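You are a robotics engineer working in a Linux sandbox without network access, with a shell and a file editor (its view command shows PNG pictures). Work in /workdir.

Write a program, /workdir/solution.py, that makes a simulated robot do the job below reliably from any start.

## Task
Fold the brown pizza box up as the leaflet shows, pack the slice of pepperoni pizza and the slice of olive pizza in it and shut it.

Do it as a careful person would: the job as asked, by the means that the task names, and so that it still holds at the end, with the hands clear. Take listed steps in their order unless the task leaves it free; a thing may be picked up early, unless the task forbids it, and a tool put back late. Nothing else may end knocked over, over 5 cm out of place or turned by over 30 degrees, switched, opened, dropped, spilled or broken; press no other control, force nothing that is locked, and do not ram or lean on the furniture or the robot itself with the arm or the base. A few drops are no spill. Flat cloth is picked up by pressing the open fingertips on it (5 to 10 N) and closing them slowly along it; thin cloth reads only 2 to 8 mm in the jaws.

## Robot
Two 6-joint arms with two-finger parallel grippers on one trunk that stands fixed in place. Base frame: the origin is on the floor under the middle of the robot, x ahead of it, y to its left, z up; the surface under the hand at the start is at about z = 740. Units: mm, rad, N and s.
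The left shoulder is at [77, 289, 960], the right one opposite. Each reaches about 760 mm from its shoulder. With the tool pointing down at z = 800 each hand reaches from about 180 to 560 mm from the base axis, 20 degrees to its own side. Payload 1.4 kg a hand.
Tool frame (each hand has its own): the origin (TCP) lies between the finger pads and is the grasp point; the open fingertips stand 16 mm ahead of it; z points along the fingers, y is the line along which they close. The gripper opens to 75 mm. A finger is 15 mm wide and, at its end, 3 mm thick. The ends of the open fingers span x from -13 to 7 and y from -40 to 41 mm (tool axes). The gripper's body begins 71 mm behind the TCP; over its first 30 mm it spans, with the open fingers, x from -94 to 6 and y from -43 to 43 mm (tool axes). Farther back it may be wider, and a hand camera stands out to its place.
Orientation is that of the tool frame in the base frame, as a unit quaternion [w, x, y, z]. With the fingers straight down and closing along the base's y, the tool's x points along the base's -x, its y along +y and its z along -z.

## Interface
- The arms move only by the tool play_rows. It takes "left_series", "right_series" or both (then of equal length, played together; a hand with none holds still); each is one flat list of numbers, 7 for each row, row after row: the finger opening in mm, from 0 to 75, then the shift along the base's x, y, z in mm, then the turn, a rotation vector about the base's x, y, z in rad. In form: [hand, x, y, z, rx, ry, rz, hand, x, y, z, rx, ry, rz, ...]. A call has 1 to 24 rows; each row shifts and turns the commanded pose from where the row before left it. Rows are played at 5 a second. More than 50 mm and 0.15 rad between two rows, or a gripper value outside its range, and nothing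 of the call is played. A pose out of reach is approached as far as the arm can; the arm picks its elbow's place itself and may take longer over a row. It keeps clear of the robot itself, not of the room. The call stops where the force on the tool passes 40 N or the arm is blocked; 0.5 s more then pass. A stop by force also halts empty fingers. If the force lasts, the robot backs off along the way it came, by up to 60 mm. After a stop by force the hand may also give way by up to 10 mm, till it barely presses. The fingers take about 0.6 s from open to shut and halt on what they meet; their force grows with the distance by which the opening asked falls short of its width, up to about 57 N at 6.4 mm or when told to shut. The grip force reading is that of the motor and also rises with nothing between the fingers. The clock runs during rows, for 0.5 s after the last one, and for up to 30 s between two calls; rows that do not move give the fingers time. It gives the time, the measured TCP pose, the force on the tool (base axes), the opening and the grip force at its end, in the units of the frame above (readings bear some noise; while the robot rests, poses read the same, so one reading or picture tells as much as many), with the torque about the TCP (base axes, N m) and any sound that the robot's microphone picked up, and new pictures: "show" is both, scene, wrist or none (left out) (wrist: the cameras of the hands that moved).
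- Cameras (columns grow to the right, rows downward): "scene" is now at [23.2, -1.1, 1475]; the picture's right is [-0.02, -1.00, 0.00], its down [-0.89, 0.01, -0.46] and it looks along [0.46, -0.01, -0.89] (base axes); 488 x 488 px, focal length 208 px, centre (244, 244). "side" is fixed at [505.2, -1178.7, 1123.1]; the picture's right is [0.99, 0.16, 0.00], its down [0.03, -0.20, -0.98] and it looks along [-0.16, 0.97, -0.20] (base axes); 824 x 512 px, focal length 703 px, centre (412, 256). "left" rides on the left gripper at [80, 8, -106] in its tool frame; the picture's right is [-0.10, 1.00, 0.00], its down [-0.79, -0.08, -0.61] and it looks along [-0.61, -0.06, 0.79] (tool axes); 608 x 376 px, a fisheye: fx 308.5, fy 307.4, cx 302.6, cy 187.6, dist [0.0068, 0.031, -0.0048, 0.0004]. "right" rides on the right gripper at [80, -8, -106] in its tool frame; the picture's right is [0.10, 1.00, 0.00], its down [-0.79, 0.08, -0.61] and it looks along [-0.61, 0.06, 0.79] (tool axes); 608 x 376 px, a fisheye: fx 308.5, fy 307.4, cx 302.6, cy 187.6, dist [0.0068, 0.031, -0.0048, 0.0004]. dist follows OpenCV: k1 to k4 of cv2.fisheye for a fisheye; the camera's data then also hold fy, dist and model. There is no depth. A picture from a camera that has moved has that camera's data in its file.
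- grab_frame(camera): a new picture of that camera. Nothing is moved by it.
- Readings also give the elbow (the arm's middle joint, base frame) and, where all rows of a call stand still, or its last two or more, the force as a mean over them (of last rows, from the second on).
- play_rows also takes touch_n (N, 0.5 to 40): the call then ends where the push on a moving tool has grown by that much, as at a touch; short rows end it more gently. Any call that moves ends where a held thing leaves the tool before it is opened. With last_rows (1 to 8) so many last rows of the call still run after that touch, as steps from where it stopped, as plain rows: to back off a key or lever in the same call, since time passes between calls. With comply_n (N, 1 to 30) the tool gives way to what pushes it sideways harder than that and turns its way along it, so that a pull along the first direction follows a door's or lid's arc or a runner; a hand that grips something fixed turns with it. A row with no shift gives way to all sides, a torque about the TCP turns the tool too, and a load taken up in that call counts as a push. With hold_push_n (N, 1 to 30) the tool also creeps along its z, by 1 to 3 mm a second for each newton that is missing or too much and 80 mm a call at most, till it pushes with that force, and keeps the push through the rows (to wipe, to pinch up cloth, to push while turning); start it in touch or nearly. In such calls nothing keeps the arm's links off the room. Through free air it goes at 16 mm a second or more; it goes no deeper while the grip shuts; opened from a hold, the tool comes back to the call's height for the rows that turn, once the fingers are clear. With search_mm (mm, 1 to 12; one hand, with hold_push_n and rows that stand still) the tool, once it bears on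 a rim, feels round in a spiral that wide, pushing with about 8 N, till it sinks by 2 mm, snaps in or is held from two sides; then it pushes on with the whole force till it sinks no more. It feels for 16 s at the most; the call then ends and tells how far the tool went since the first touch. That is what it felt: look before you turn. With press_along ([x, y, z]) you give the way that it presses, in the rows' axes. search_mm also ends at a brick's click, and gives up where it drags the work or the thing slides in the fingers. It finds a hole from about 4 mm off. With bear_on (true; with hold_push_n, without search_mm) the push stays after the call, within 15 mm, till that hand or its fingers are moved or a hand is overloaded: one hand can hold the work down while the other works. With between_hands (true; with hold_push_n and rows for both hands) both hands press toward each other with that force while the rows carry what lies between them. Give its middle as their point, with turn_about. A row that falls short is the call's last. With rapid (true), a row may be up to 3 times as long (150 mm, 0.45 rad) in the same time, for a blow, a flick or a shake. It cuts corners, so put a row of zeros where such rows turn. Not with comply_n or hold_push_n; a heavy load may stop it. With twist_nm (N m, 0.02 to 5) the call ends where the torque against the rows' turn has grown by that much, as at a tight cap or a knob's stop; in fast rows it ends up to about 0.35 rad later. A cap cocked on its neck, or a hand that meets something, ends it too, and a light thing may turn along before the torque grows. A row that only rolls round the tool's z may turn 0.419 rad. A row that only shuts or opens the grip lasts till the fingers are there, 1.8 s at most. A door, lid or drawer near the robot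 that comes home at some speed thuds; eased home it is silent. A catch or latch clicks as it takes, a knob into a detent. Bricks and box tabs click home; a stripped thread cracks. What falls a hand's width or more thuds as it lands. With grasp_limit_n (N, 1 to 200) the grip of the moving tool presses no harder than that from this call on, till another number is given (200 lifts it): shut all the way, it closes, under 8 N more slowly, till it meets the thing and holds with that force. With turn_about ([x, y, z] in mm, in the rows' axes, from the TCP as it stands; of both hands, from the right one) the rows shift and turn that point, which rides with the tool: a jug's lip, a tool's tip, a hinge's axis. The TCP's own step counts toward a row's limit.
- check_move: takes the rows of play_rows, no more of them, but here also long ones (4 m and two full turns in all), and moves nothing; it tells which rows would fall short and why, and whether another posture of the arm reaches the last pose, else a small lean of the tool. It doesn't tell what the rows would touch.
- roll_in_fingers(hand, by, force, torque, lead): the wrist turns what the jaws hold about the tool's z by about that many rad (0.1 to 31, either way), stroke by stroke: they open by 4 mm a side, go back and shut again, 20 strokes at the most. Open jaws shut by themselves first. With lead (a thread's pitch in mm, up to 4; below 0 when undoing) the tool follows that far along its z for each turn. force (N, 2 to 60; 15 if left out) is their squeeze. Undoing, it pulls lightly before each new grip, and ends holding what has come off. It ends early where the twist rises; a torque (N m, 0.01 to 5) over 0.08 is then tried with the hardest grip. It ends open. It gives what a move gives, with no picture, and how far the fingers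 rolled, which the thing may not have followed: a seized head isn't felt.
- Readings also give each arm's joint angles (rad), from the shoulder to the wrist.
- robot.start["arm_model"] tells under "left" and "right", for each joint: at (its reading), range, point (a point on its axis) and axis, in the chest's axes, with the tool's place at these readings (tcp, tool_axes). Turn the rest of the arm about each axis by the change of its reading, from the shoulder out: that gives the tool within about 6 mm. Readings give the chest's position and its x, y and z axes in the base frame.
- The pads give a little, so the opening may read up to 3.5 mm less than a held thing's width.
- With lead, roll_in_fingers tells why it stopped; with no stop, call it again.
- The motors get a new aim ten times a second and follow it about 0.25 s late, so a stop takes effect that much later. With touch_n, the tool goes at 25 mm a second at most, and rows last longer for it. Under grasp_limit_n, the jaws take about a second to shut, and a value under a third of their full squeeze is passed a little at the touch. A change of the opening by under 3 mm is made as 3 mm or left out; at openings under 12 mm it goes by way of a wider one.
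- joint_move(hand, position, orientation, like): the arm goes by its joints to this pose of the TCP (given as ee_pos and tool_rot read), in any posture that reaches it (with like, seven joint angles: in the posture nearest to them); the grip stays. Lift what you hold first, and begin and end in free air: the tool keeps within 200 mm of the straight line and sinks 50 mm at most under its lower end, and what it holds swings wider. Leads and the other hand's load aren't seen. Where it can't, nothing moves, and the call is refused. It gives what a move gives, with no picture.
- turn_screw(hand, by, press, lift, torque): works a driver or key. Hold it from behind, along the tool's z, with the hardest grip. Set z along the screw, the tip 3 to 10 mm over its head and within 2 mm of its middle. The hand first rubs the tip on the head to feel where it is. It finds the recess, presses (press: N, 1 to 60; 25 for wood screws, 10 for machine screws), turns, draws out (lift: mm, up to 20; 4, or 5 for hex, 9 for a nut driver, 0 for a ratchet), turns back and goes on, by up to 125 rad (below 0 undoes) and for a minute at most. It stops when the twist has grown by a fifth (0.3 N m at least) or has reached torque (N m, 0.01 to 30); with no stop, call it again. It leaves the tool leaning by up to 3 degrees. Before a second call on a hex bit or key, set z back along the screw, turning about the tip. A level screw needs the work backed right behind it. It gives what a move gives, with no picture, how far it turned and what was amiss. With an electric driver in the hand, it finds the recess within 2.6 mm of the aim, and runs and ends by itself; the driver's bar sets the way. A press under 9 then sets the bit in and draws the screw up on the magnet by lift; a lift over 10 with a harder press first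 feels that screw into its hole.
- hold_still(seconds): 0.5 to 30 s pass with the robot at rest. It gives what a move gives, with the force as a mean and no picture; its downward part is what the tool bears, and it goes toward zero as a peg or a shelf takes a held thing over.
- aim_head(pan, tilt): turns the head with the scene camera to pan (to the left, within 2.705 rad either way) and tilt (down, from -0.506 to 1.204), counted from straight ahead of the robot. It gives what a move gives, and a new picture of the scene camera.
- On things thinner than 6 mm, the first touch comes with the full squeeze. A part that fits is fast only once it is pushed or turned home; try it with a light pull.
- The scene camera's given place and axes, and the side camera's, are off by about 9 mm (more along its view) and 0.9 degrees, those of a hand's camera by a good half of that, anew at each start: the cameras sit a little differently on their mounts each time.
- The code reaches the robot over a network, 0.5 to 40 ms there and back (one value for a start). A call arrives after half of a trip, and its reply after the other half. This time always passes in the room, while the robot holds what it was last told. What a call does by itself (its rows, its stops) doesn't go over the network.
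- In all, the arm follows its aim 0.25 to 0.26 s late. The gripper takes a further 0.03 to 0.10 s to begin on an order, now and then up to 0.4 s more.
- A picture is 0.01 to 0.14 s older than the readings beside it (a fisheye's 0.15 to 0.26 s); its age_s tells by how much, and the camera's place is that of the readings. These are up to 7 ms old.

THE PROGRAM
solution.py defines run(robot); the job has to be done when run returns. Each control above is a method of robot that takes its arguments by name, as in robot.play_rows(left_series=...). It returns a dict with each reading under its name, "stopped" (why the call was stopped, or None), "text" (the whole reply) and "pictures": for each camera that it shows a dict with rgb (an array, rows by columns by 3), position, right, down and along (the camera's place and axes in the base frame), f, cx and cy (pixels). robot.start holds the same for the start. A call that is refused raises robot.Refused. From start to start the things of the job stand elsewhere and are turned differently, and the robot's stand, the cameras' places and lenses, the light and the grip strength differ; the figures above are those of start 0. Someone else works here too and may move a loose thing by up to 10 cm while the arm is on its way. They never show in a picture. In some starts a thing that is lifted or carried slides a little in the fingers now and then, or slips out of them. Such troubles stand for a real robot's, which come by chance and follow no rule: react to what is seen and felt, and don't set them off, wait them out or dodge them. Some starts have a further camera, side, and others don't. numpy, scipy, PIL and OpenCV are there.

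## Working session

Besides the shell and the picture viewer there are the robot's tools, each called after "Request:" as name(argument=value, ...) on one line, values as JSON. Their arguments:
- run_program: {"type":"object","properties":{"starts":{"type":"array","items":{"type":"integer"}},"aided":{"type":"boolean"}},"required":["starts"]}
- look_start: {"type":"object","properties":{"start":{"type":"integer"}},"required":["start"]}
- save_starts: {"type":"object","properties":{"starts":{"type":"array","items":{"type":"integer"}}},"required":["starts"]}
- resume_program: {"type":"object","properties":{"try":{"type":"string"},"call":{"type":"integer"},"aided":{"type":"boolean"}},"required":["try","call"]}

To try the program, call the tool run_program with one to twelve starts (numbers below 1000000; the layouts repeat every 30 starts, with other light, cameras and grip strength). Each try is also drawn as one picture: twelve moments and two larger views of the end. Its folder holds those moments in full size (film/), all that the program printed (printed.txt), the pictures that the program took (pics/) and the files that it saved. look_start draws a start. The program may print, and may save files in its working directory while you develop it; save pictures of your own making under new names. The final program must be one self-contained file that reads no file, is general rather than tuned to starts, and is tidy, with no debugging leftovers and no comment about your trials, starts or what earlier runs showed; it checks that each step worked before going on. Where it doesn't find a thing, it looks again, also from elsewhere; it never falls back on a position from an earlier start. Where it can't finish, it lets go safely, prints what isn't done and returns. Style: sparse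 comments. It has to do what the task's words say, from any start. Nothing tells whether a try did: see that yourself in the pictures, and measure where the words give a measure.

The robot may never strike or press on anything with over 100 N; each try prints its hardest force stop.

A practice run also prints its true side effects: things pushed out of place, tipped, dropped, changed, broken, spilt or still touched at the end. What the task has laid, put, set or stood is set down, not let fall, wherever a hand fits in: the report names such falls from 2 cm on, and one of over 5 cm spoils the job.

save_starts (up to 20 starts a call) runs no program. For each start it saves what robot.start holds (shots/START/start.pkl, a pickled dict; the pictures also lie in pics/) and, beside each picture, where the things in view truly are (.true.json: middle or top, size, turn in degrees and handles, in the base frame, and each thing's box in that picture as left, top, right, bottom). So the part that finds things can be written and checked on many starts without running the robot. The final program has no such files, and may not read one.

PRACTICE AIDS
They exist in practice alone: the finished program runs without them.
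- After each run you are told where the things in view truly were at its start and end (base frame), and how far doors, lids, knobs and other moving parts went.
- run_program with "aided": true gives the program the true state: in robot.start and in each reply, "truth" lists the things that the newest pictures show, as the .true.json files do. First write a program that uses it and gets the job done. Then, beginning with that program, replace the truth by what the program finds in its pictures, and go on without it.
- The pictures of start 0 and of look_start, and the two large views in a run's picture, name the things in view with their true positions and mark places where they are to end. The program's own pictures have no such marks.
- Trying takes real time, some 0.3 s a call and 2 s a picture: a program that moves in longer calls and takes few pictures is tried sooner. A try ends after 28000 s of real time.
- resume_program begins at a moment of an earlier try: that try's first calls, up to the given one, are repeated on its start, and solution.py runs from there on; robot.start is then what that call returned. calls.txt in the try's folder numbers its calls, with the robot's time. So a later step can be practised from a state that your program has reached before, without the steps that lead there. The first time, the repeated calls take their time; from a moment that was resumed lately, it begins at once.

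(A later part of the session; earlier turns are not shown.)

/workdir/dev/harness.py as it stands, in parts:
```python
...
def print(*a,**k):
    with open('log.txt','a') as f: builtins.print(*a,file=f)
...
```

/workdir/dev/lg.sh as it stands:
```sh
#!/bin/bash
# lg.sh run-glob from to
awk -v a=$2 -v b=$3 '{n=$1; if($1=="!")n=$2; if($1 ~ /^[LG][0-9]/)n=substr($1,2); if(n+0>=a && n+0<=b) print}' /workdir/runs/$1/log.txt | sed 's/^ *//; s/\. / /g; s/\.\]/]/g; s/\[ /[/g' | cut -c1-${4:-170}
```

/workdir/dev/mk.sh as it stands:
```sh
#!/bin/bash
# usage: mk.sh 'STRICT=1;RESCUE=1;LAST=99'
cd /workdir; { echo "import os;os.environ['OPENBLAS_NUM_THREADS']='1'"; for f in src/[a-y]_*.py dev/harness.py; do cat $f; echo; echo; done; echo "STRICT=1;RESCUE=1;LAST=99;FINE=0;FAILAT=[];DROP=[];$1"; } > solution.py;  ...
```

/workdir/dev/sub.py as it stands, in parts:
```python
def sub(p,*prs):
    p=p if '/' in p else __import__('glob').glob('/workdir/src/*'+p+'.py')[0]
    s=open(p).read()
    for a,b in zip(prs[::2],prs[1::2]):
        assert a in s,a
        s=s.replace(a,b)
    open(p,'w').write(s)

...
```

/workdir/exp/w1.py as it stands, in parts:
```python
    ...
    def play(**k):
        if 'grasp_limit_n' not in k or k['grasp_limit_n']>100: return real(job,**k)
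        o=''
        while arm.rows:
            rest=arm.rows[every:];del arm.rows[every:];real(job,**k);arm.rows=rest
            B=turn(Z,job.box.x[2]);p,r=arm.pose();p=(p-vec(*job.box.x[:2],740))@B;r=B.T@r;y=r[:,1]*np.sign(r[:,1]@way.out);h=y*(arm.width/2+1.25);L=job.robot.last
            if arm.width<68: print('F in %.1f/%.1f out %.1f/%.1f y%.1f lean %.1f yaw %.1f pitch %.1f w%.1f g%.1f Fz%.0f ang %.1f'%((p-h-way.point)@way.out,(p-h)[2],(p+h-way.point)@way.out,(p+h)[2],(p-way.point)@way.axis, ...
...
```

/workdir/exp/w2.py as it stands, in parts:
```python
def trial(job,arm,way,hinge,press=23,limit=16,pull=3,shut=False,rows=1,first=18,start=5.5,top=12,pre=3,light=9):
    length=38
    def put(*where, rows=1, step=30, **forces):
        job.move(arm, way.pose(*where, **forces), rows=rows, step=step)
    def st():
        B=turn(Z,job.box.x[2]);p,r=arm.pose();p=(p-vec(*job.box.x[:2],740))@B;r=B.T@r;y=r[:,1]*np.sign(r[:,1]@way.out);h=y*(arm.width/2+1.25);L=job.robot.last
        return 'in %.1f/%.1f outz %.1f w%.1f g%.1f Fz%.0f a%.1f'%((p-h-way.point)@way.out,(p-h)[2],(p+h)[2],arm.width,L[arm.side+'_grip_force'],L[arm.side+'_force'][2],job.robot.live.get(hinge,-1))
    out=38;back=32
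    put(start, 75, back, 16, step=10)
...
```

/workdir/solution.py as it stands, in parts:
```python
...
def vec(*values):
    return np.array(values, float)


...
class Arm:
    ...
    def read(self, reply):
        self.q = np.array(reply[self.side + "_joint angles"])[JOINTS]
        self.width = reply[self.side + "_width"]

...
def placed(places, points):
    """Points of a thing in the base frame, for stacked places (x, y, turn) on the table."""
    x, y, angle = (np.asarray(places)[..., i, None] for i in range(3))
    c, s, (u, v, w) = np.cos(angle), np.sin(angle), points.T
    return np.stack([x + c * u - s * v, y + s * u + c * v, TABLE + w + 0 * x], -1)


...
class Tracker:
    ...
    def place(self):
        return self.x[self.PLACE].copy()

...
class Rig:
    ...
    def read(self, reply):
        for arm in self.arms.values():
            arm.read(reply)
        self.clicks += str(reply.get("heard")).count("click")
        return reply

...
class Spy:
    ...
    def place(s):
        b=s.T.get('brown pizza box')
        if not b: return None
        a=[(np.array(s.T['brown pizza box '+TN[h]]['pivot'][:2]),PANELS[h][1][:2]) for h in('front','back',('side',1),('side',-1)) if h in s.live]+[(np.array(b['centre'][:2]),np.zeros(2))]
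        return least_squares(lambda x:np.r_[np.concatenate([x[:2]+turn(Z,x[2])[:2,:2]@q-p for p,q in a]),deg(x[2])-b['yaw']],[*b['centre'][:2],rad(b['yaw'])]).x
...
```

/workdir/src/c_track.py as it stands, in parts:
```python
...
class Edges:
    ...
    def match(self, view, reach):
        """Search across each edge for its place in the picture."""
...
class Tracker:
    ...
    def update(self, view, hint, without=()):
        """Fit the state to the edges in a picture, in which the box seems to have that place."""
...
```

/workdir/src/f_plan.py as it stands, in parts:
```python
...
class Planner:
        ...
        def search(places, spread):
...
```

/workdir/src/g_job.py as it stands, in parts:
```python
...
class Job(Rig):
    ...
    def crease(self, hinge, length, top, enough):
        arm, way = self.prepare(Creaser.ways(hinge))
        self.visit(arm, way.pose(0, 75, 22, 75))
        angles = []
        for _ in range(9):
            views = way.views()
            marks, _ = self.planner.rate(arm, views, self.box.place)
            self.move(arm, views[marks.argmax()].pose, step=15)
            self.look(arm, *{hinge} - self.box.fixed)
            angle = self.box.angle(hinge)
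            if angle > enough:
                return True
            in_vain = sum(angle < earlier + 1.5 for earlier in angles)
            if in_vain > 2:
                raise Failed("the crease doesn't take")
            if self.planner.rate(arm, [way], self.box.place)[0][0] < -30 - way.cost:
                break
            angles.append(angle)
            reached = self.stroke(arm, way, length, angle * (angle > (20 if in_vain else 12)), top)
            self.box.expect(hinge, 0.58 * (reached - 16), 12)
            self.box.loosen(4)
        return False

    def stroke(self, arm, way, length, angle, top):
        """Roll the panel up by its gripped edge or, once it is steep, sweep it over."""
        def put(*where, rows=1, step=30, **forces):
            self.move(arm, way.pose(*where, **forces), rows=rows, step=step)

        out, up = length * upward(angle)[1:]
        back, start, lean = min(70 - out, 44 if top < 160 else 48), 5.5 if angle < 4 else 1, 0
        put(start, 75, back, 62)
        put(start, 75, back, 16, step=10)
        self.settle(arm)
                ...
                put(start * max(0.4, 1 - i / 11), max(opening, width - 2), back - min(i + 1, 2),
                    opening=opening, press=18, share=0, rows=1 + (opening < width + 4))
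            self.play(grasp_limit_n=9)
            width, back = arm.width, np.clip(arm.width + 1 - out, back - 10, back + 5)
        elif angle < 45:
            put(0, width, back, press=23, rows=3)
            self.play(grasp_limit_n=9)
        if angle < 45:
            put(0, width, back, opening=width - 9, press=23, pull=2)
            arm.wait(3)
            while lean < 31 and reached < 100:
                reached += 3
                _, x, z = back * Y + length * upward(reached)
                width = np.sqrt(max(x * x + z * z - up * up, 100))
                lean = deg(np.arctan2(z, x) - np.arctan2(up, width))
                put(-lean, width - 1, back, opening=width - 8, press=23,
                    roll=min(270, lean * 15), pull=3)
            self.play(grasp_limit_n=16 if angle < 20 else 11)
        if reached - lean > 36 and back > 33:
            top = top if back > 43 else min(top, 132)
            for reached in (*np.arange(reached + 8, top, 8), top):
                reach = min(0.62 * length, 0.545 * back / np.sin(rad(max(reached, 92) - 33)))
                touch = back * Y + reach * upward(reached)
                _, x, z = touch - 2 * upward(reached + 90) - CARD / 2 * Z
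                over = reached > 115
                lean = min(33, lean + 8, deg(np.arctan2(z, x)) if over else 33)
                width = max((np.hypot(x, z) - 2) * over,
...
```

Request:
resume_program(try="095_start215", call=402, aided=true)

```text
start 215: the program ran to its end; ended at 1268 s after 166 calls; force stops 0; side effects: none; picture: runs/098_start215/film.png
truly, at the start (base frame, mm): brown pizza box middle [442.0, 63.0, 741.0], turned -17.0 degrees; slice of pepperoni pizza middle [369.0, -365.0, 761.0], turned -105.0 degrees; brown pizza box inside top [443.0, 64.0, 743.0], turned -17.0 degrees; slice of olive pizza middle [377.0, -258.0, 761.0], turned 77.0 degrees; brown pizza box left lid wing middle [413.0, 312.0, 741.0], turned to 0.0 degrees (shut 90.0, open 0.0); wooden serving board middle [373.0, -312.0, 746.0], turned -5.0 degrees; brown pizza box left back ear middle [371.0, 205.0, 741.0], turned to 0.0 degrees (shut 90.0, open 0.0); brown pizza box inner wall middle [393.0, -100.0, 741.0], turned to 0.0 degrees (shut 90.0, open 0.0); brown pizza box lid flap middle [540.0, 380.0, 741.0], turned to 0.0 degrees (shut 90.0, open 0.0); brown pizza box lid middle [509.0, 279.0, 741.0], turned to 0.0 degrees (shut 90.0, open 0.0); brown pizza box wall top middle [400.0, -74.0, 741.0], turned to -0.0 degrees (shut 90.0, open 0.0); brown pizza box front wall middle [409.0, -48.0, 741.0], turned to -0.0 degrees (shut 90.0, open 0.0); brown pizza box left front ear middle [302.0, -17.0, 741.0], turned to -0.0 degrees (shut 90.0, open 0.0); brown pizza box back wall middle [476.0, 173.0, 741.0], turned to -0.0 degrees (shut 90.0, open 0.0); brown pizza box right front ear middle [514.0, -82.0, 741.0], turned to -0.0 degrees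 (shut 90.0, open 0.0); brown pizza box left side middle [337.0, 95.0, 741.0], turned to 0.0 degrees (shut 90.0, open 0.0)
truly, at the end (base frame, mm): brown pizza box middle [366.0, 158.0, 742.0], turned 2.0 degrees; slice of pepperoni pizza middle [369.0, -365.0, 761.0], turned -105.0 degrees; brown pizza box inside top [366.0, 160.0, 743.0], turned 2.0 degrees; slice of olive pizza middle [377.0, -258.0, 761.0], turned 77.0 degrees; brown pizza box right lid wing middle [458.0, 391.0, 744.0], turned to 9.1 degrees (shut 90.0, open 0.0); brown pizza box lid middle [358.0, 384.0, 741.0], turned to 0.0 degrees (shut 90.0, open 0.0); brown pizza box lid flap middle [354.0, 490.0, 742.0], turned to 0.2 degrees (shut 90.0, open 0.0); brown pizza box right back ear middle [422.0, 248.0, 766.0], turned to 89.8 degrees (shut 90.0, open 0.0); brown pizza box back wall middle [362.0, 274.0, 742.0], turned to -0.0 degrees (shut 90.0, open 0.0); brown pizza box left lid wing middle [257.0, 384.0, 742.0], turned to 0.1 degrees (shut 90.0, open 0.0); brown pizza box left back ear middle [303.0, 244.0, 766.0], turned to 89.8 degrees (shut 90.0, open 0.0); brown pizza box right side middle [452.0, 161.0, 766.0], turned to 89.8 degrees (shut 90.0, open 0.0); brown pizza box left side middle [279.0, 155.0, 766.0], turned to 89.2 degrees (shut 90.0, open 0.0); wooden serving board middle [373.0, -312.0, 746.0], turned -5.0 degrees; brown pizza box inner wall middle [369.0, 73.0, 766.0], turned to 88.5 degrees (shut 90.0, open 0.0); brown pizza box wall top middle [369.0, 70.0, 789.0], turned to 90.6 degrees (shut 90.0, open 0.0)
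truly, parts that move: brown pizza box left lid wing turns from 90 (shut) to 0 (open) degrees: 0 at the start, 0 to 0.1 on the way, 0.1 at the end; brown pizza box left back ear turns from 90 (shut) to 0 (open) degrees: 0 at the start, 0 to 90 on the way, 89.8 at the end; brown pizza box inner wall turns from 90 (shut) to 0 (open) degrees: 0 at the start, 0 to 88.5 on the way, 88.5 at the end; brown pizza box lid flap turns from 90 (shut) to 0 (open) degrees: 0 at the start, 0 to 0.2 on the way, 0.2 at the end; brown pizza box lid turns from 90 (shut) to 0 (open) degrees: 0 at the start, 0 to 0.1 on the way, 0 at the end; brown pizza box wall top turns from 90 (shut) to 0 (open) degrees: -0 at the start, -0 to 90.7 on the way, 90.6 at the end; brown pizza box front wall turns from 90 (shut) to 0 (open) degrees: -0 at the start, -0 to 89.4 on the way, 89.4 at the end; brown pizza box left front ear turns from 90 (shut) to 0 (open) degrees: -0 at the start, -0 to 89.6 on the way, 89.6 at the end
```

```bash
cd /workdir; grep -v '^    ' runs/098_start215/log.txt | sed "s/'//g" | cut -c1-170
```

```text
RESUMED /workdir/runs/095_start215/ck10.key
  plan [398.  153.3  -5.8] l:Creaserpit0.0,hea-90.0,cos0.0 0s
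  L406 l ok0.87 e[-2.5 -1.  -0.3] 
T {press: 23, limit: 13, pull: 0} in -24.1/0.9 outz -0.7 w59.8 g6.3 Fz14 a2.7 > in -22.4/0.4 outz 7.8 w51.8 g0.0 Fz18 a0.2 rest 0.2
T {press: 23, limit: 13, pull: 3} in -25.2/0.8 outz -1.0 w60.5 g6.6 Fz14 a2.6 > in -27.8/-0.1 outz 6.4 w53.8 g0.1 Fz19 a0.1 rest 0.1
T {press: 23, limit: 17, pull: 0} in -24.0/1.0 outz -1.0 w59.7 g12.4 Fz14 a1.9 > in -23.6/0.8 outz 8.2 w53.2 g0.1 Fz21 a0.1 rest 0.1
T {press: 23, limit: 17, pull: 3} in -23.0/0.5 outz -1.7 w59.1 g5.9 Fz17 a1.7 > in -27.4/-0.8 outz 5.9 w55.8 g0.1 Fz22 a0.0 rest 0.1
T {press: 23, limit: 21, pull: 0} in -23.2/0.6 outz -1.4 w59.7 g10.7 Fz17 a2.1 > in -22.8/0.4 outz 7.5 w52.7 g0.0 Fz21 a0.1 rest 0.1
T {press: 23, limit: 21, pull: 3} in -23.4/0.9 outz -0.8 w60.3 g7.5 Fz15 a2.4 > in -27.1/-0.5 outz 6.5 w57.8 g17.3 Fz18 a15.8 rest 0.2
T {press: 23, limit: 26, pull: 0} in -20.4/1.4 outz -0.0 w57.2 g8.7 Fz14 a3.0 > in -15.6/0.6 outz 9.1 w52.7 g0.0 Fz19 a1.8 rest 1.8
T {press: 23, limit: 26, pull: 3} in -21.0/0.7 outz -1.3 w57.4 g8.7 Fz15 a2.7 > in -20.3/-0.3 outz 6.8 w52.8 g0.0 Fz19 a1.0 rest 1.0
T {press: 29, limit: 13, pull: 0} in -21.2/1.2 outz -0.6 w57.2 g7.6 Fz15 a3.0 > in -21.9/-0.6 outz 6.8 w54.0 g0.2 Fz26 a0.9 rest 0.9
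T {press: 29, limit: 13, pull: 3} in -23.5/1.1 outz -0.9 w59.5 g5.5 Fz17 a2.6 > in -28.9/-1.4 outz 5.4 w58.6 g12.4 Fz26 a16.6 rest 1.9
T {press: 29, limit: 17, pull: 0} in -21.0/0.8 outz -1.1 w57.2 g13.3 Fz15 a3.9 > in -23.4/-0.9 outz 6.6 w56.4 g16.2 Fz25 a18.0 rest 4.6
T {press: 29, limit: 17, pull: 3} in -23.1/0.9 outz -1.1 w59.5 g6.3 Fz15 a5.9 > in -29.3/-1.3 outz 5.9 w58.6 g12.0 Fz26 a18.4 rest 2.6
T {press: 29, limit: 21, pull: 0} in -20.3/1.2 outz -0.0 w56.1 g6.3 Fz15 a4.9 > in -21.0/-1.0 outz 6.3 w52.4 g13.8 Fz25 a17.9 rest 5.3
T {press: 29, limit: 21, pull: 3} in -20.6/1.4 outz -0.3 w56.8 g12.5 Fz15 a6.4 > in -24.2/-1.2 outz 5.7 w53.4 g14.9 Fz25 a17.3 rest 5.5
T {press: 29, limit: 26, pull: 0} in -22.9/1.2 outz -0.7 w59.1 g9.7 Fz16 a6.4 > in -20.8/-0.8 outz 6.8 w52.1 g13.8 Fz25 a18.1 rest 6.1
T {press: 29, limit: 26, pull: 3} in -20.1/1.0 outz -0.6 w55.0 g8.5 Fz16 a7.1 > in -20.5/-1.0 outz 6.5 w51.8 g0.1 Fz24 a5.8 rest 5.8
T {pull: 5} in -21.6/1.0 outz -1.1 w57.1 g9.3 Fz16 a6.0 > in -25.4/-0.6 outz 6.3 w54.7 g13.0 Fz20 a17.7 rest 6.1
T {rows: 2} in -21.3/1.0 outz -1.0 w56.5 g11.8 Fz15 a6.2 > in -25.9/-0.4 outz 6.6 w55.8 g15.8 Fz20 a17.8 rest 6.2
T {pre: 8} in -23.1/1.1 outz -1.0 w59.8 g8.3 Fz16 a8.1 > in -26.4/-0.0 outz 7.2 w57.5 g13.0 Fz20 a22.9 rest 7.5
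T {first: 25} in -24.5/-0.4 outz -2.7 w58.9 g6.2 Fz22 a9.5 > in -26.9/0.1 outz 7.2 w57.6 g10.2 Fz20 a23.9 rest 4.9
T {start: 8} in -18.5/1.2 outz -1.2 w54.5 g0.0 Fz16 a4.9 > in -22.6/0.0 outz 7.2 w52.9 g8.7 Fz20 a17.3 rest 8.0
T {start: 4} in -25.9/1.6 outz -0.2 w61.7 g12.5 Fz16 a9.5 > in -30.0/0.3 outz 7.4 w60.5 g13.5 Fz20 a23.6 rest 6.5
T {light: 5} in -23.2/1.1 outz -0.7 w58.5 g4.5 Fz18 a8.8 > in -26.5/-0.1 outz 7.1 w56.8 g16.2 Fz22 a23.0 rest 9.1
T {light: 14} in -18.9/1.5 outz 0.1 w54.7 g8.0 Fz16 a11.9 > in -22.3/-0.1 outz 6.6 w51.9 g9.7 Fz21 a24.8 rest 8.8
T {shut: 1} in -21.1/1.8 outz -0.1 w57.1 g10.3 Fz16 a9.7 > in -26.2/0.4 outz 7.3 w56.0 g11.6 Fz21 a24.0 rest 9.1
```

```bash
cd /workdir; dev/lg.sh 095_start213 66 92 150 | grep -v "^L\|travel\|crease:"; echo; dev/lg.sh 095_start213 170 177 150 | grep -v "^L\|travel\|crease:"; echo; dev/lg.sh 095_start220 84 94 150| grep -v "^L\|travel\|crease:"; grep -h "plan" runs/095_start213/log.txt | head -4;  grep -h "plan" runs/095_start220/log.txt | head -3
```

```text
66 stroke:2127 l[-102 1 1] lag[2 -1.4 -0.2] w63.1 g10.3 F[-4 -0 20] | s-=16 423 231 741 -5.0 0
67 stroke:2142 l[-95 2 14] lag[1.5 -1.8 2.8] w50.8 g5.6 F[-3 0 23] | s-=57 424 231 741 -5.0 0
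70 stroke:2119 l[-101 -1 14] lag[2.2 0.6 0.4] w75.0 g0.0 F[-0 1 1] |  424 231 741 -5.0 0
71 stroke:2119 l[-100 -2 13] lag[0.5 0 0.7] w75.0 g0.0 F[1 0 -1] |  424 231 741 -5.0 0
72 stroke:2127 l[-98 2 1] lag[0.7 -1.7 -0.1] w66.3 g5.5 F[-3 0 18] |  424 231 741 -5.0 0
73 stroke:2142 l[-89 2 14] lag[2.2 -2 2.5] w48.3 g5.1 F[-4 1 22] | s-=72 426 231 741 -5.0 0
76 stroke:2119 l[-97 1 15] lag[2 -0.6 -0.7] w75.0 g0.1 F[0 1 1] |  427 231 742 -5.0 0
77 stroke:2119 l[-96 -1 13] lag[0.1 1.3 0.8] w75.0 g0.1 F[-1 0 0] |  427 231 742 -5.0 0
78 stroke:2119 l[-93 -3 13] lag[-2.2 1 0.4] w75.0 g0.0 F[-1 -0 1] |  427 231 742 -5.0 0
79 stroke:2119 l[-98 -2 12] lag[3.7 0 1.3] w75.0 g0.1 F[2 0 -1] |  427 231 742 -5.0 0
80 stroke:2131 l[-102 0 1] lag[10 -0 0.6] w71.6 g0.0 F[-2 1 23] |  427 231 741 -5.0 0
81 stroke:2142 l[-80 1 10] lag[3.3 -1.1 3.6] w40.6 g0.1 F[-4 0 24] | s-=93 427 231 741 -5.0 0
84 stroke:2119 l[-92 -0 14] lag[3.7 0.2 0.2] w74.6 g0.0 F[-1 -0 1] |  427 231 742 -5.0 0
85 stroke:2119 l[-90 -1 13] lag[0.2 1.2 0.4] w74.6 g0.1 F[-1 -0 0] |  427 231 742 -5.0 0
! 86 stopped in row 20 (left hand): the force on the tool passed its limit at 40 N (the readings are from after the
86 stroke:2156 l[-84 1 22] lag[21.2 -0.6 -12.5] w55.6 g0.7 F[-1 1 0] | s-=63 434 231 742 -5.0 0
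89 let_go:2649 l[-49 0 83] lag[-17.9 -0.6 8.7] w74.6 g0.1 F[1 1 0] | s-=45 437 231 742 -5.0 0
91 inspect:1950 l[2 -18 132] lag[-2.4 -0.3 -1.8] w74.6 g0.1 F[2 0 0] |  437 231 742 -5.0 0

170 stroke:2131 l[89 32 -0] lag[2.9 -1.7 1.4] w71.6 g0.0 F[2 -0 19] |  351 218 741 6.0 0
171 stroke:2142 l[63 34 6] lag[12.1 -3.8 7.2] w38.8 g0.0 F[3 -0 20] | s+=102 351 218 741 6.0 0
172 stroke:2142 l[61 34 6] lag[14 -4.1 8 ] w35.0 g0.0 F[4 -1 19] | s+=108 351 218 741 6.0 0
175 stroke:2119 l[83 30 14] lag[0.7 -0.1 -0.4] w75.0 g0.0 F[-0 -0 0] |  351 218 742 6.0 0
! 176 stopped in row 22 (left hand): the force on the tool passed its limit at 40 N (the readings are from after the
176 stroke:2156 l[65 31 17] lag[-5.8 -0.7 -6.6] w45.7 g0.1 F[2 -0 1] | s+=96 344 218 742 6.0 0

86 stroke:2119 l[96 -0 14] lag[0.9 0.4 -0.6] w75.0 g0.2 F[-1 -1 2] |  348 167 742 -18.0 0
87 stroke:2131 l[94 -2 1] lag[0.5 2 0.1] w71.8 g0.1 F[2 0 20] |  348 167 741 -18.0 0
88 stroke:2142 l[76 -4 9] lag[4.3 4.1 6.2] w43.2 g0.7 F[5 1 18] | s+=70 337 171 741 -20.0 0
91 stroke:2119 l[95 -1 14] lag[0.6 0.7 -0 ] w75.0 g0.0 F[0 0 1] |  335 172 742 -20.0 0
92 stroke:2131 l[91 -3 0] lag[2.6 3 1 ] w69.2 g1.7 F[0 -0 21] |  335 172 741 -20.0 0
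! 93 stopped in row 22 (left hand): the force on the tool passed its limit at 40 N (the readings are from after the
93 stroke:2142 l[83 -3 14] lag[-5.3 3.2 1.1] w43.5 g1.2 F[1 0 2] | s+=68 325 176 741 -21.0 0
  plan [417.4 234.4  -4.6] l:Creaserpit0.0,hea90.0,cos0.0 0s
  plan [433.1 235.3  -4. ] l:Creaserpit0.0,hea90.0,cos0.0 0s
  plan [372.1 218.1   6.3] l:Creaserpit0.0,hea90.0,cos2.0 1s
  plan [312.4 217.9   5.2] l:Creaserpit0.0,hea-90.0,cos2.0 0s
  plan [371.1 154.6 -15.9] l:Creaserpit0.0,hea-90.0,cos0.0 0s
  plan [311.6 175.9 -22. ] l:Creaserpit0.0,hea90.0,cos2.0 0s
  plan [378.6 178.5 -34.1] l:Creaserpit0.0,hea90.0,cos0.0 1s
```

```bash
cd /workdir && grep -n "^86\b\|^176\b" runs/095_start213/calls.txt | cut -c1-600; cat runs/095_start213/printed.txt | head; cat runs/095_start220/printed.txt | head -5
```

```text
86:86 236.3 s play_rows
176:176 496.0 s play_rows
```

```bash
cd /workdir && cat > dev/ws2.py <<'EOF'
import re,glob,sys,collections
R=collections.defaultdict(list)
for pat in sys.argv[1:]:
  for f in sorted(glob.glob(f'/workdir/runs/{pat}*/log.txt')):
    step=None;A={};last=None;done=False
    for l in open(f):
        if l.startswith('STEP'): step=int(l.split()[1])
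        m=re.search(r'plan \[ *(\S+).* (\w):Creaserpit(\S+),hea(\S+?),',l)
        if m: way=m[2],int(float(m[3])),int(float(m[4]))%360
        ch=dict((k,int(v)) for k,v in re.findall(r'(\S+)=(-?\d+)',l.split('|')[-1])) if re.match(r'    \d',l) else {}
        if ' stroke:' in l and l[0]==' ' and step in(1,10,11,12):
            w,g=map(float,re.search(r' w(-?[\d.]+) g(-?[\d.]+)',l).groups())
            if last is not None:
                k=last[2][0] if len(last[2])==1 else 's+' if float(re.search(r' [lr]\[ *(-?[\d.]+)',l)[1])>0 else 's-'
                R[k,*way].append(ch.get(k,0));last=None;done=True
            elif w<73 and g>4 and not done:
                ks=[k for k in {1:['s+','s-'],10:['w+'],11:['w-'],12:['flap']}[step] if A.get(k,0)<4]
                done=True
                if w>45 and ks and not any(4<=A.get(k,0)<60 for k in('s+','s-')): last=w,g,ks
        else: done=False
        A.update(ch)
for k in sorted(R): print(k,*sorted(R[k]))
EOF
python3 dev/ws2.py 07 081 092 095
```

```text
('flap', 'l', 0, 0) 44 44 45 45 45 45 46 46 46 46 46 46 46 47 47 47 47 47 47 47 47 47 48 49 50 50 51 51 53
('s+', 'l', 0, 90) 0 3 7 8 8 8 9 41
('s+', 'l', 0, 270) 0 0 0 3 3 4 6 8 8 9 9 11 12 13 20 38 38 38 39 39 39 40 40 40 40 40 41
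('s-', 'l', -10, 90) 41
('s-', 'l', -10, 270) 40
('s-', 'l', 0, 90) 14 15 40 40 40 41 41 41 41 42 42 42
('s-', 'l', 0, 270) 0 4 9 12 12 14 40 40 40 40 40 41 41 41 41 42
('w+', 'l', 0, 90) 0 0 0 0 0 0 0 0 0 0 0 0 0 3 6 7 10 11 13 13 13 16 18 18 48 48
('w+', 'l', 0, 270) 0 0 0 0 0 0 0 0 0 0 0 0 0 0 0 0 0 0 0 0 5 5 6 7 8 8 8 8 9 10 10 12 12 12 13 15 18
('w-', 'l', -10, 270) 49
('w-', 'l', 0, 90) 7 7 9 11 19 19 49 49 49 49 49 49 50 50 50 50 50 50 50 50 50 51 51 51
('w-', 'l', 0, 270) 0 0 15 50 50 55
```

```bash
cd /workdir && python3 - <<'EOF'
s=open('exp/w2.py').read()
s=s.replace("top=12,pre","top=9,pre").replace("job.robot.live.get(hinge,-1))\n    out=38","job.robot.live.get(hinge,-1))+' Fx%.1f box%.1f'%(vec(*L[arm.side+'_force'])@B@way.out,(placed(job.robot.place()+job.off2,way.point[None])[0]-placed(job.box.place,way.point[None])[0])@B@way.out)\n    out=38")
open('exp/w2.py','w').write(s)
EOF
dev/mk.sh 'STRICT=1;RESCUE=0' && cat exp/w2.py >> solution.py && cat >> solution.py <<'EOF'
VAR=[dict(press=28,limit=l,pull=u) for l in(10,13,16,19) for u in(0,3,6,9)]
EOF
```

```text
(no output)
```

Request:
resume_program(try="095_start215", call=402, aided=true)

```text
start 215: the program ran to its end; ended at 1139 s after 99 calls; force stops 0; side effects: none; picture: runs/099_start215/film.png
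truly, at the start (base frame, mm): brown pizza box middle [442.0, 63.0, 741.0], turned -17.0 degrees; slice of pepperoni pizza middle [369.0, -365.0, 761.0], turned -105.0 degrees; brown pizza box inside top [443.0, 64.0, 743.0], turned -17.0 degrees; slice of olive pizza middle [377.0, -258.0, 761.0], turned 77.0 degrees; brown pizza box left lid wing middle [413.0, 312.0, 741.0], turned to 0.0 degrees (shut 90.0, open 0.0); wooden serving board middle [373.0, -312.0, 746.0], turned -5.0 degrees; brown pizza box left back ear middle [371.0, 205.0, 741.0], turned to 0.0 degrees (shut 90.0, open 0.0); brown pizza box inner wall middle [393.0, -100.0, 741.0], turned to 0.0 degrees (shut 90.0, open 0.0); brown pizza box lid flap middle [540.0, 380.0, 741.0], turned to 0.0 degrees (shut 90.0, open 0.0); brown pizza box lid middle [509.0, 279.0, 741.0], turned to 0.0 degrees (shut 90.0, open 0.0); brown pizza box wall top middle [400.0, -74.0, 741.0], turned to -0.0 degrees (shut 90.0, open 0.0); brown pizza box front wall middle [409.0, -48.0, 741.0], turned to -0.0 degrees (shut 90.0, open 0.0); brown pizza box left front ear middle [302.0, -17.0, 741.0], turned to -0.0 degrees (shut 90.0, open 0.0); brown pizza box back wall middle [476.0, 173.0, 741.0], turned to -0.0 degrees (shut 90.0, open 0.0); brown pizza box right front ear middle [514.0, -82.0, 741.0], turned to -0.0 degrees (shut 90.0, open 0.0); brown pizza box left side middle [337.0, 95.0, 741.0], turned to 0.0 degrees (shut 90.0, open 0.0)
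truly, at the end (base frame, mm): brown pizza box middle [376.0, 157.0, 742.0], turned -1.0 degrees; slice of pepperoni pizza middle [369.0, -365.0, 761.0], turned -105.0 degrees; brown pizza box inside top [376.0, 159.0, 743.0], turned -1.0 degrees; slice of olive pizza middle [377.0, -258.0, 761.0], turned 77.0 degrees; brown pizza box right lid wing middle [479.0, 386.0, 742.0], turned to 0.8 degrees (shut 90.0, open 0.0); brown pizza box lid middle [378.0, 383.0, 741.0], turned to 0.0 degrees (shut 90.0, open 0.0); brown pizza box lid flap middle [379.0, 489.0, 742.0], turned to 0.1 degrees (shut 90.0, open 0.0); brown pizza box right back ear middle [437.0, 245.0, 766.0], turned to 89.8 degrees (shut 90.0, open 0.0); brown pizza box back wall middle [377.0, 273.0, 742.0], turned to -0.0 degrees (shut 90.0, open 0.0); brown pizza box left lid wing middle [278.0, 387.0, 742.0], turned to 0.1 degrees (shut 90.0, open 0.0); brown pizza box left back ear middle [317.0, 246.0, 766.0], turned to 89.9 degrees (shut 90.0, open 0.0); brown pizza box right side middle [463.0, 156.0, 766.0], turned to 89.8 degrees (shut 90.0, open 0.0); brown pizza box left side middle [290.0, 158.0, 766.0], turned to 89.2 degrees (shut 90.0, open 0.0); wooden serving board middle [373.0, -312.0, 746.0], turned -5.0 degrees; brown pizza box inner wall middle [376.0, 72.0, 766.0], turned to 88.5 degrees (shut 90.0, open 0.0); brown pizza box wall top middle [376.0, 68.0, 789.0], turned to 90.6 degrees (shut 90.0, open 0.0)
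truly, parts that move: brown pizza box left lid wing turns from 90 (shut) to 0 (open) degrees: 0 at the start, 0 to 0.1 on the way, 0.1 at the end; brown pizza box left back ear turns from 90 (shut) to 0 (open) degrees: 0 at the start, 0 to 90 on the way, 89.9 at the end; brown pizza box inner wall turns from 90 (shut) to 0 (open) degrees: 0 at the start, 0 to 88.5 on the way, 88.5 at the end; brown pizza box lid flap turns from 90 (shut) to 0 (open) degrees: 0 at the start, 0 to 0.1 on the way, 0.1 at the end; brown pizza box lid turns from 90 (shut) to 0 (open) degrees: 0 at the start, 0 to 0.1 on the way, 0 at the end; brown pizza box wall top turns from 90 (shut) to 0 (open) degrees: -0 at the start, -0 to 90.7 on the way, 90.6 at the end; brown pizza box front wall turns from 90 (shut) to 0 (open) degrees: -0 at the start, -0 to 89.4 on the way, 89.4 at the end; brown pizza box left front ear turns from 90 (shut) to 0 (open) degrees: -0 at the start, -0 to 89.6 on the way, 89.6 at the end
```

```bash
cd /workdir; grep -v '^    ' runs/099_start215/log.txt | sed "s/'//g; s/press: 28, //" | cut -c1-170
```

```text
RESUMED /workdir/runs/095_start215/ck10.key
  plan [398.  153.3  -5.8] l:Creaserpit0.0,hea-90.0,cos0.0 0s
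  L406 l ok0.89 e[-2.5 -1.  -0.3] 
T {limit: 10, pull: 0} in -24.6/1.2 outz -0.6 w60.5 g13.1 Fz16 a2.2 Fx2.7 box-0.0 > in -26.0/-0.7 outz 5.3 w58.2 g0.0 Fz23 a0.1 Fx-1.0 box-0.0 rest 0.1
T {limit: 10, pull: 3} in -23.5/1.0 outz -1.3 w59.6 g11.6 Fz15 a1.6 Fx2.4 box1.0 > in -27.9/-1.2 outz 3.7 w59.1 g8.7 Fz23 a12.8 Fx2.1 box1.0 rest 0.1
T {limit: 10, pull: 6} in -21.7/1.0 outz -1.2 w57.2 g10.7 Fz15 a0.4 Fx3.3 box0.0 > in -27.8/-1.6 outz 2.4 w51.5 g0.1 Fz24 a0.2 Fx5.1 box-0.0 rest 0.2
T {limit: 10, pull: 9} in -23.8/0.9 outz -1.1 w59.5 g6.0 Fz15 a1.7 Fx3.1 box0.8 > in -28.7/-1.5 outz 3.7 w56.2 g13.0 Fz23 a13.5 Fx8.7 box0.8 rest 0.5
T {limit: 13, pull: 0} in -24.0/0.5 outz -1.1 w59.8 g8.2 Fz16 a3.1 Fx3.7 box0.8 > in -23.6/0.2 outz 5.8 w53.4 g0.0 Fz25 a0.3 Fx-1.4 box1.6 rest 0.0
T {limit: 13, pull: 3} in -24.3/0.7 outz -1.2 w60.3 g12.0 Fz16 a2.1 Fx2.0 box0.9 > in -28.9/-1.2 outz 4.3 w59.7 g8.4 Fz24 a13.3 Fx2.8 box0.9 rest 0.2
T {limit: 13, pull: 6} in -23.8/1.0 outz -0.5 w60.2 g11.8 Fz15 a2.5 Fx2.3 box0.0 > in -30.2/-1.5 outz 3.7 w59.6 g8.5 Fz24 a13.8 Fx6.0 box0.0 rest 0.4
T {limit: 13, pull: 9} in -21.7/0.7 outz -1.4 w55.9 g8.7 Fz17 a1.9 Fx2.6 box0.0 > in -28.6/-1.5 outz 2.6 w55.2 g14.8 Fz25 a12.6 Fx8.6 box0.0 rest 0.4
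T {limit: 16, pull: 0} in -23.9/1.2 outz -1.0 w59.7 g12.6 Fz16 a2.2 Fx3.0 box0.9 > in -25.9/-0.6 outz 5.1 w57.4 g0.0 Fz26 a0.1 Fx0.1 box0.9 rest 0.0
T {limit: 16, pull: 3} in -20.6/1.2 outz -0.6 w55.9 g12.6 Fz17 a1.4 Fx2.5 box0.1 > in -24.6/-1.1 outz 3.4 w53.4 g0.0 Fz26 a0.3 Fx1.3 box0.1 rest 0.3
T {limit: 16, pull: 6} in -20.8/0.5 outz -1.5 w55.8 g11.9 Fz16 a1.4 Fx3.0 box0.9 > in -26.0/-0.9 outz 3.7 w55.1 g16.4 Fz25 a12.0 Fx4.0 box0.9 rest 0.7
T {limit: 16, pull: 9} in -23.8/0.7 outz -1.4 w59.3 g6.5 Fz17 a2.2 Fx1.8 box0.9 > in -30.5/-1.3 outz 3.1 w58.5 g12.7 Fz25 a13.2 Fx8.0 box0.1 rest 0.1
T {limit: 19, pull: 0} in -23.5/1.2 outz -1.2 w60.1 g10.3 Fz17 a1.4 Fx2.9 box0.9 > in -26.2/-0.7 outz 4.8 w59.3 g16.6 Fz27 a13.3 Fx-0.9 box0.9 rest 0.3
T {limit: 19, pull: 3} in -20.1/0.7 outz -0.7 w55.9 g8.4 Fz18 a2.3 Fx1.5 box0.9 > in -21.1/-1.2 outz 3.9 w51.1 g14.9 Fz26 a11.4 Fx1.7 box0.0 rest 0.2
T {limit: 19, pull: 6} in -20.8/1.4 outz -0.3 w56.8 g13.1 Fz16 a2.0 Fx2.3 box0.8 > in -25.6/-0.6 outz 4.4 w54.6 g13.7 Fz24 a13.0 Fx4.8 box0.8 rest 0.6
T {limit: 19, pull: 9} in -20.2/1.2 outz 0.1 w56.3 g11.0 Fz16 a2.9 Fx2.7 box0.9 > in -26.8/-1.3 outz 3.1 w54.1 g14.2 Fz24 a12.8 Fx7.8 box0.9 rest 0.8
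```

```bash
cd /workdir && cat dev/sub.py && python3 - <<'EOF'
import sys;sys.path.insert(0,'dev')
from sub import *
sub('job','''            reached = self.stroke(arm, way, length, angle * (angle > (20 if in_vain else 12)), top)
''','''            angle *= angle > (20 if in_vain else 12)
            reached = self.stroke(arm, way, length, angle, top, 0 if angle else 3 + in_vain)
''','''    def stroke(self, arm, way, length, angle, top):
''','''    def stroke(self, arm, way, length, angle, top, effort):
''','''            put(0, width, back, opening=width - 9, press=23, pull=2)
''','''            put(0, width, back, opening=width - 9, press=23 + 1.3 * effort, pull=2 + effort)
''','''                put(-lean, width - 1, back, opening=width - 8, press=23,
                    roll=min(270, lean * 15), pull=3)
            self.play(grasp_limit_n=16 if angle < 20 else 11)
''','''                extra = np.interp(lean, [12, 20], [effort, 0])
                put(-lean, width - 1, back, opening=width - 8, press=23 + 1.3 * extra,
                    roll=min(270, lean * 15), pull=3 + extra)
            self.play(grasp_limit_n=20 if effort > 3 else 16 if angle < 20 else 11)
''')
EOF
dev/mk.sh 'STRICT=0;RESCUE=0;LAST=13'
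```

```text
def sub(p,*prs):
    p=p if '/' in p else __import__('glob').glob('/workdir/src/*'+p+'.py')[0]
    s=open(p).read()
    for a,b in zip(prs[::2],prs[1::2]):
        assert a in s,a
        s=s.replace(a,b)
    open(p,'w').write(s)

def between(p,a,b,new):
    p=__import__('glob').glob('/workdir/src/*'+p+'.py')[0];s=open(p).read();i=s.index(a);j=s.index(b,i);open(p,'w').write(s[:i]+new+s[j:])
```

Request:
resume_program(try="095_start215", call=402, aided=true)

```text
start 215: the program ran to its end; ended at 1267 s after 122 calls; force stops 0; side effects: none; picture: runs/100_start215/film.png
truly, at the start (base frame, mm): brown pizza box middle [442.0, 63.0, 741.0], turned -17.0 degrees; slice of pepperoni pizza middle [369.0, -365.0, 761.0], turned -105.0 degrees; brown pizza box inside top [443.0, 64.0, 743.0], turned -17.0 degrees; slice of olive pizza middle [377.0, -258.0, 761.0], turned 77.0 degrees; brown pizza box left lid wing middle [413.0, 312.0, 741.0], turned to 0.0 degrees (shut 90.0, open 0.0); wooden serving board middle [373.0, -312.0, 746.0], turned -5.0 degrees; brown pizza box left back ear middle [371.0, 205.0, 741.0], turned to 0.0 degrees (shut 90.0, open 0.0); brown pizza box inner wall middle [393.0, -100.0, 741.0], turned to 0.0 degrees (shut 90.0, open 0.0); brown pizza box lid flap middle [540.0, 380.0, 741.0], turned to 0.0 degrees (shut 90.0, open 0.0); brown pizza box lid middle [509.0, 279.0, 741.0], turned to 0.0 degrees (shut 90.0, open 0.0); brown pizza box wall top middle [400.0, -74.0, 741.0], turned to -0.0 degrees (shut 90.0, open 0.0); brown pizza box front wall middle [409.0, -48.0, 741.0], turned to -0.0 degrees (shut 90.0, open 0.0); brown pizza box left front ear middle [302.0, -17.0, 741.0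], turned to -0.0 degrees (shut 90.0, open 0.0); brown pizza box back wall middle [476.0, 173.0, 741.0], turned to -0.0 degrees (shut 90.0, open 0.0); brown pizza box right front ear middle [514.0, -82.0, 741.0], turned to -0.0 degrees (shut 90.0, open 0.0); brown pizza box left side middle [337.0, 95.0, 741.0], turned to 0.0 degrees (shut 90.0, open 0.0)
truly, at the end (base frame, mm): brown pizza box middle [378.0, 149.0, 742.0], turned -4.0 degrees; slice of pepperoni pizza middle [369.0, -365.0, 761.0], turned -105.0 degrees; brown pizza box inside top [378.0, 151.0, 743.0], turned -4.0 degrees; slice of olive pizza middle [377.0, -258.0, 761.0], turned 77.0 degrees; brown pizza box left lid wing middle [315.0, 384.0, 760.0], turned to 97.1 degrees (shut 90.0, open 0.0); brown pizza box lid flap middle [401.0, 473.0, 757.0], turned to 50.3 degrees (shut 90.0, open 0.0); brown pizza box lid middle [394.0, 375.0, 741.0], turned to 0.1 degrees (shut 90.0, open 0.0); wooden serving board middle [373.0, -312.0, 746.0], turned -5.0 degrees; brown pizza box left back ear middle [324.0, 241.0, 766.0], turned to 89.7 degrees (shut 90.0, open 0.0); brown pizza box right lid wing middle [475.0, 372.0, 760.0], turned to 92.7 degrees (shut 90.0, open 0.0); brown pizza box back wall middle [386.0, 264.0, 742.0], turned to -0.1 degrees (shut 90.0, open 0.0); brown pizza box right back ear middle [443.0, 233.0, 766.0], turned to 89.7 degrees (shut 90.0, open 0.0); brown pizza box left side middle [291.0, 155.0, 766.0], turned to 89.2 degrees (shut 90.0, open 0.0)
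truly, parts that move: brown pizza box left lid wing turns from 90 (shut) to 0 (open) degrees: 0 at the start, 0 to 172 on the way, 97.1 at the end; brown pizza box left back ear turns from 90 (shut) to 0 (open) degrees: 0 at the start, 0 to 90 on the way, 89.7 at the end; brown pizza box inner wall turns from 90 (shut) to 0 (open) degrees: 0 at the start, 0 to 88.5 on the way, 88.5 at the end; brown pizza box lid flap turns from 90 (shut) to 0 (open) degrees: 0 at the start, 0 to 99.1 on the way, 50.3 at the end; brown pizza box lid turns from 90 (shut) to 0 (open) degrees: 0 at the start, 0 to 0.1 on the way, 0.1 at the end; brown pizza box wall top turns from 90 (shut) to 0 (open) degrees: -0 at the start, -0 to 90.7 on the way, 90.6 at the end; brown pizza box front wall turns from 90 (shut) to 0 (open) degrees: -0 at the start, -0 to 89.4 on the way, 89.4 at the end; brown pizza box left front ear turns from 90 (shut) to 0 (open) degrees: -0 at the start, -0 to 89.6 on the way, 89.6 at the end
```

```bash
cd /workdir; grep "stroke\|^!\|^STEP\|FINAL" runs/100_start215/log.txt | grep -v "w7[45]\.\| g0.[0-2] F\[-\?[0-2] -\?[0-2] -\?[0-3]\]" | sed 's/^ *//; s/\. / /g; s/\.\]/]/g; s/\[ /[/g' | cut -c1-130
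```

```text
STEP 10 call 0 921s cpu0 raise the lid's wings
411 stroke:2128 l[90 235 -2] lag[-3 2.6 1.4] w59.7 g12.0 F[3 0 15] | w+=2 394 156 742 -5.0 0
412 stroke:2144 l[74 234 9] lag[9.1 4.4 7.2] w47.9 g0.1 F[4 1 15] |  394 156 742 -5.0 0
419 stroke:2128 l[91 236 -1] lag[-4.2 2 1.1] w60.5 g12.1 F[3 0 15] |  394 156 742 -5.0 0
420 stroke:2144 l[77 234 9] lag[5.5 4.3 7.1] w47.9 g0.0 F[6 3 14] | w+=6 394 156 742 -5.0 0
427 stroke:2128 l[91 238 -2] lag[-4.2 -0.1 1.4] w60.2 g12.0 F[3 1 15] | w+=8 393 156 742 -5.0 0
428 stroke:2144 l[78 235 9] lag[5.4 2.6 7.2] w48.2 g0.2 F[6 1 16] | w+=53 389 155 742 -5.0 0
434 stroke:2128 l[82 238 -1] lag[3.2 0.5 2 ] w69.8 g9.7 F[2 0 16] | w+=25 389 155 742 -5.0 0
435 stroke:2144 l[72 234 8] lag[-2.1 3.8 7.3] w47.9 g3.7 F[5 1 16] | w+=63 387 154 742 -4.0 0
436 stroke:2144 l[72 234 9] lag[-1.6 4.3 6.4] w44.9 g0.0 F[7 1 14] | w+=65 386 153 742 -4.0 0
437 stroke:2158 l[68 233 6] lag[-8.5 5.4 2.4] w36.3 g13.0 F[7 1 17] | w+=43 be-=90 375 151 742 -3.0 0
445 stroke:2128 l[72 236 -1] lag[11 1.5 2.6] w55.1 g4.5 F[1 -0 16] | w+=59 375 151 742 -3.0 0
446 stroke:2144 l[54 235 4] lag[21.6 2.8 9.8] w38.9 g0.0 F[-1 -1 25] | w+=108 375 151 742 -3.0 0
447 stroke:2144 l[52 235 3] lag[23.5 2.6 11.1] w35.5 g0.1 F[-1 -1 24] | w+=113 375 151 742 -3.0 0
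451 stroke:2158 l[43 234 3] lag[3.9 3.7 -1.1] w31.1 g0.1 F[-1 -1 21] | w+=141 376 151 742 -3.0 0
452 stroke:2158 l[45 235 2] lag[1.3 2.9 -0.1] w22.1 g0.3 F[-1 -1 21] | w+=172 376 151 742 -3.0 0
STEP 11 call 454 0s cpu3 raise the lid's wings
463 stroke:2128 l[-95 268 -1] lag[8.2 -0 0.8] w57.8 g6.8 F[-5 2 20] |  378 152 742 -3.0 0
464 stroke:2144 l[-89 268 13] lag[5.1 -0.5 3.7] w45.6 g0.0 F[-5 1 22] | w-=18 378 152 742 -3.0 0
470 stroke:2128 l[-87 268 -1] lag[2.4 -0.2 1.7] w66.7 g7.9 F[-4 1 17] |  377 152 742 -3.0 0
471 stroke:2144 l[-84 269 12] lag[13.8 -0.6 3.1] w44.5 g3.8 F[-5 -0 22] | w-=66 377 152 742 -3.0 0
472 stroke:2144 l[-85 269 12] lag[13.9 -0.6 2.8] w41.2 g3.6 F[-5 0 22] | w-=69 377 152 742 -4.0 0
477 stroke:2132 l[-82 266 0] lag[4 2.1 1.2] w71.6 g0.1 F[-2 1 23] |  379 150 742 -5.0 0
478 stroke:2144 l[-63 268 6] lag[-0.4 0.4 3.1] w38.5 g0.0 F[-3 -0 24] | w-=98 379 151 742 -5.0 0
479 stroke:2144 l[-61 268 6] lag[-2.1 0.2 3.1] w35.1 g0.1 F[-4 -1 24] | w-=103 379 151 742 -5.0 0
480 stroke:2158 l[-57 267 7] lag[1.3 0.5 2.4] w29.9 g0.0 F[-5 -0 25] | w-=118 379 151 742 -5.0 0
488 stroke:2158 l[-53 265 5] lag[6.5 2.7 -3.7] w26.6 g1.6 F[-2 1 17] | w-=140 379 151 742 -5.0 0
489 stroke:2158 l[-54 265 4] lag[7.2 2.9 -2.8] w24.6 g6.9 F[-1 1 18] | w-=156 379 151 742 -5.0 0
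495 stroke:2158 l[-49 268 2] lag[2 0.2 -0.4] w22.9 g1.0 F[-2 0 14] | w-=172 379 151 742 -5.0 0
496 stroke:2158 l[-49 268 3] lag[2.5 0.4 -1.2] w23.0 g1.9 F[-1 0 17] |  379 151 742 -5.0 0
STEP 12 call 498 0s cpu6 raise the lid's flap
508 stroke:2128 l[-30 323 -0] lag[-0 -4.3 0.3] w59.2 g6.0 F[1 2 16] |  378 152 742 -4.0 0
509 stroke:2144 l[-30 318 13] lag[-0.3 -2.2 3.1] w48.0 g1.2 F[0 4 21] | flap=47 378 151 742 -4.0 0
516 stroke:2128 l[-32 314 -1] lag[2.5 3.8 1.7] w69.7 g6.8 F[0 3 17] |  377 151 742 -4.0 0
517 stroke:2144 l[-32 307 13] lag[2.1 -3 3.5] w48.4 g0.0 F[-1 4 20] | flap=74 377 151 742 -4.0 0
518 stroke:2144 l[-33 305 13] lag[3.3 -1.7 3.4] w47.7 g0.0 F[-1 3 25] | flap=77 377 151 742 -4.0 0
519 stroke:2158 l[-32 302 10] lag[1.6 -6.9 1 ] w32.1 g0.1 F[0 4 25] | flap=99 377 150 742 -4.0 0
FINAL s-=89 fe-=91 be-=90 s+=90 fe+=90 be+=90 front=91 top=91 inner=88 w+=93 w-=97 flap=50 back=-0 lid=0
```

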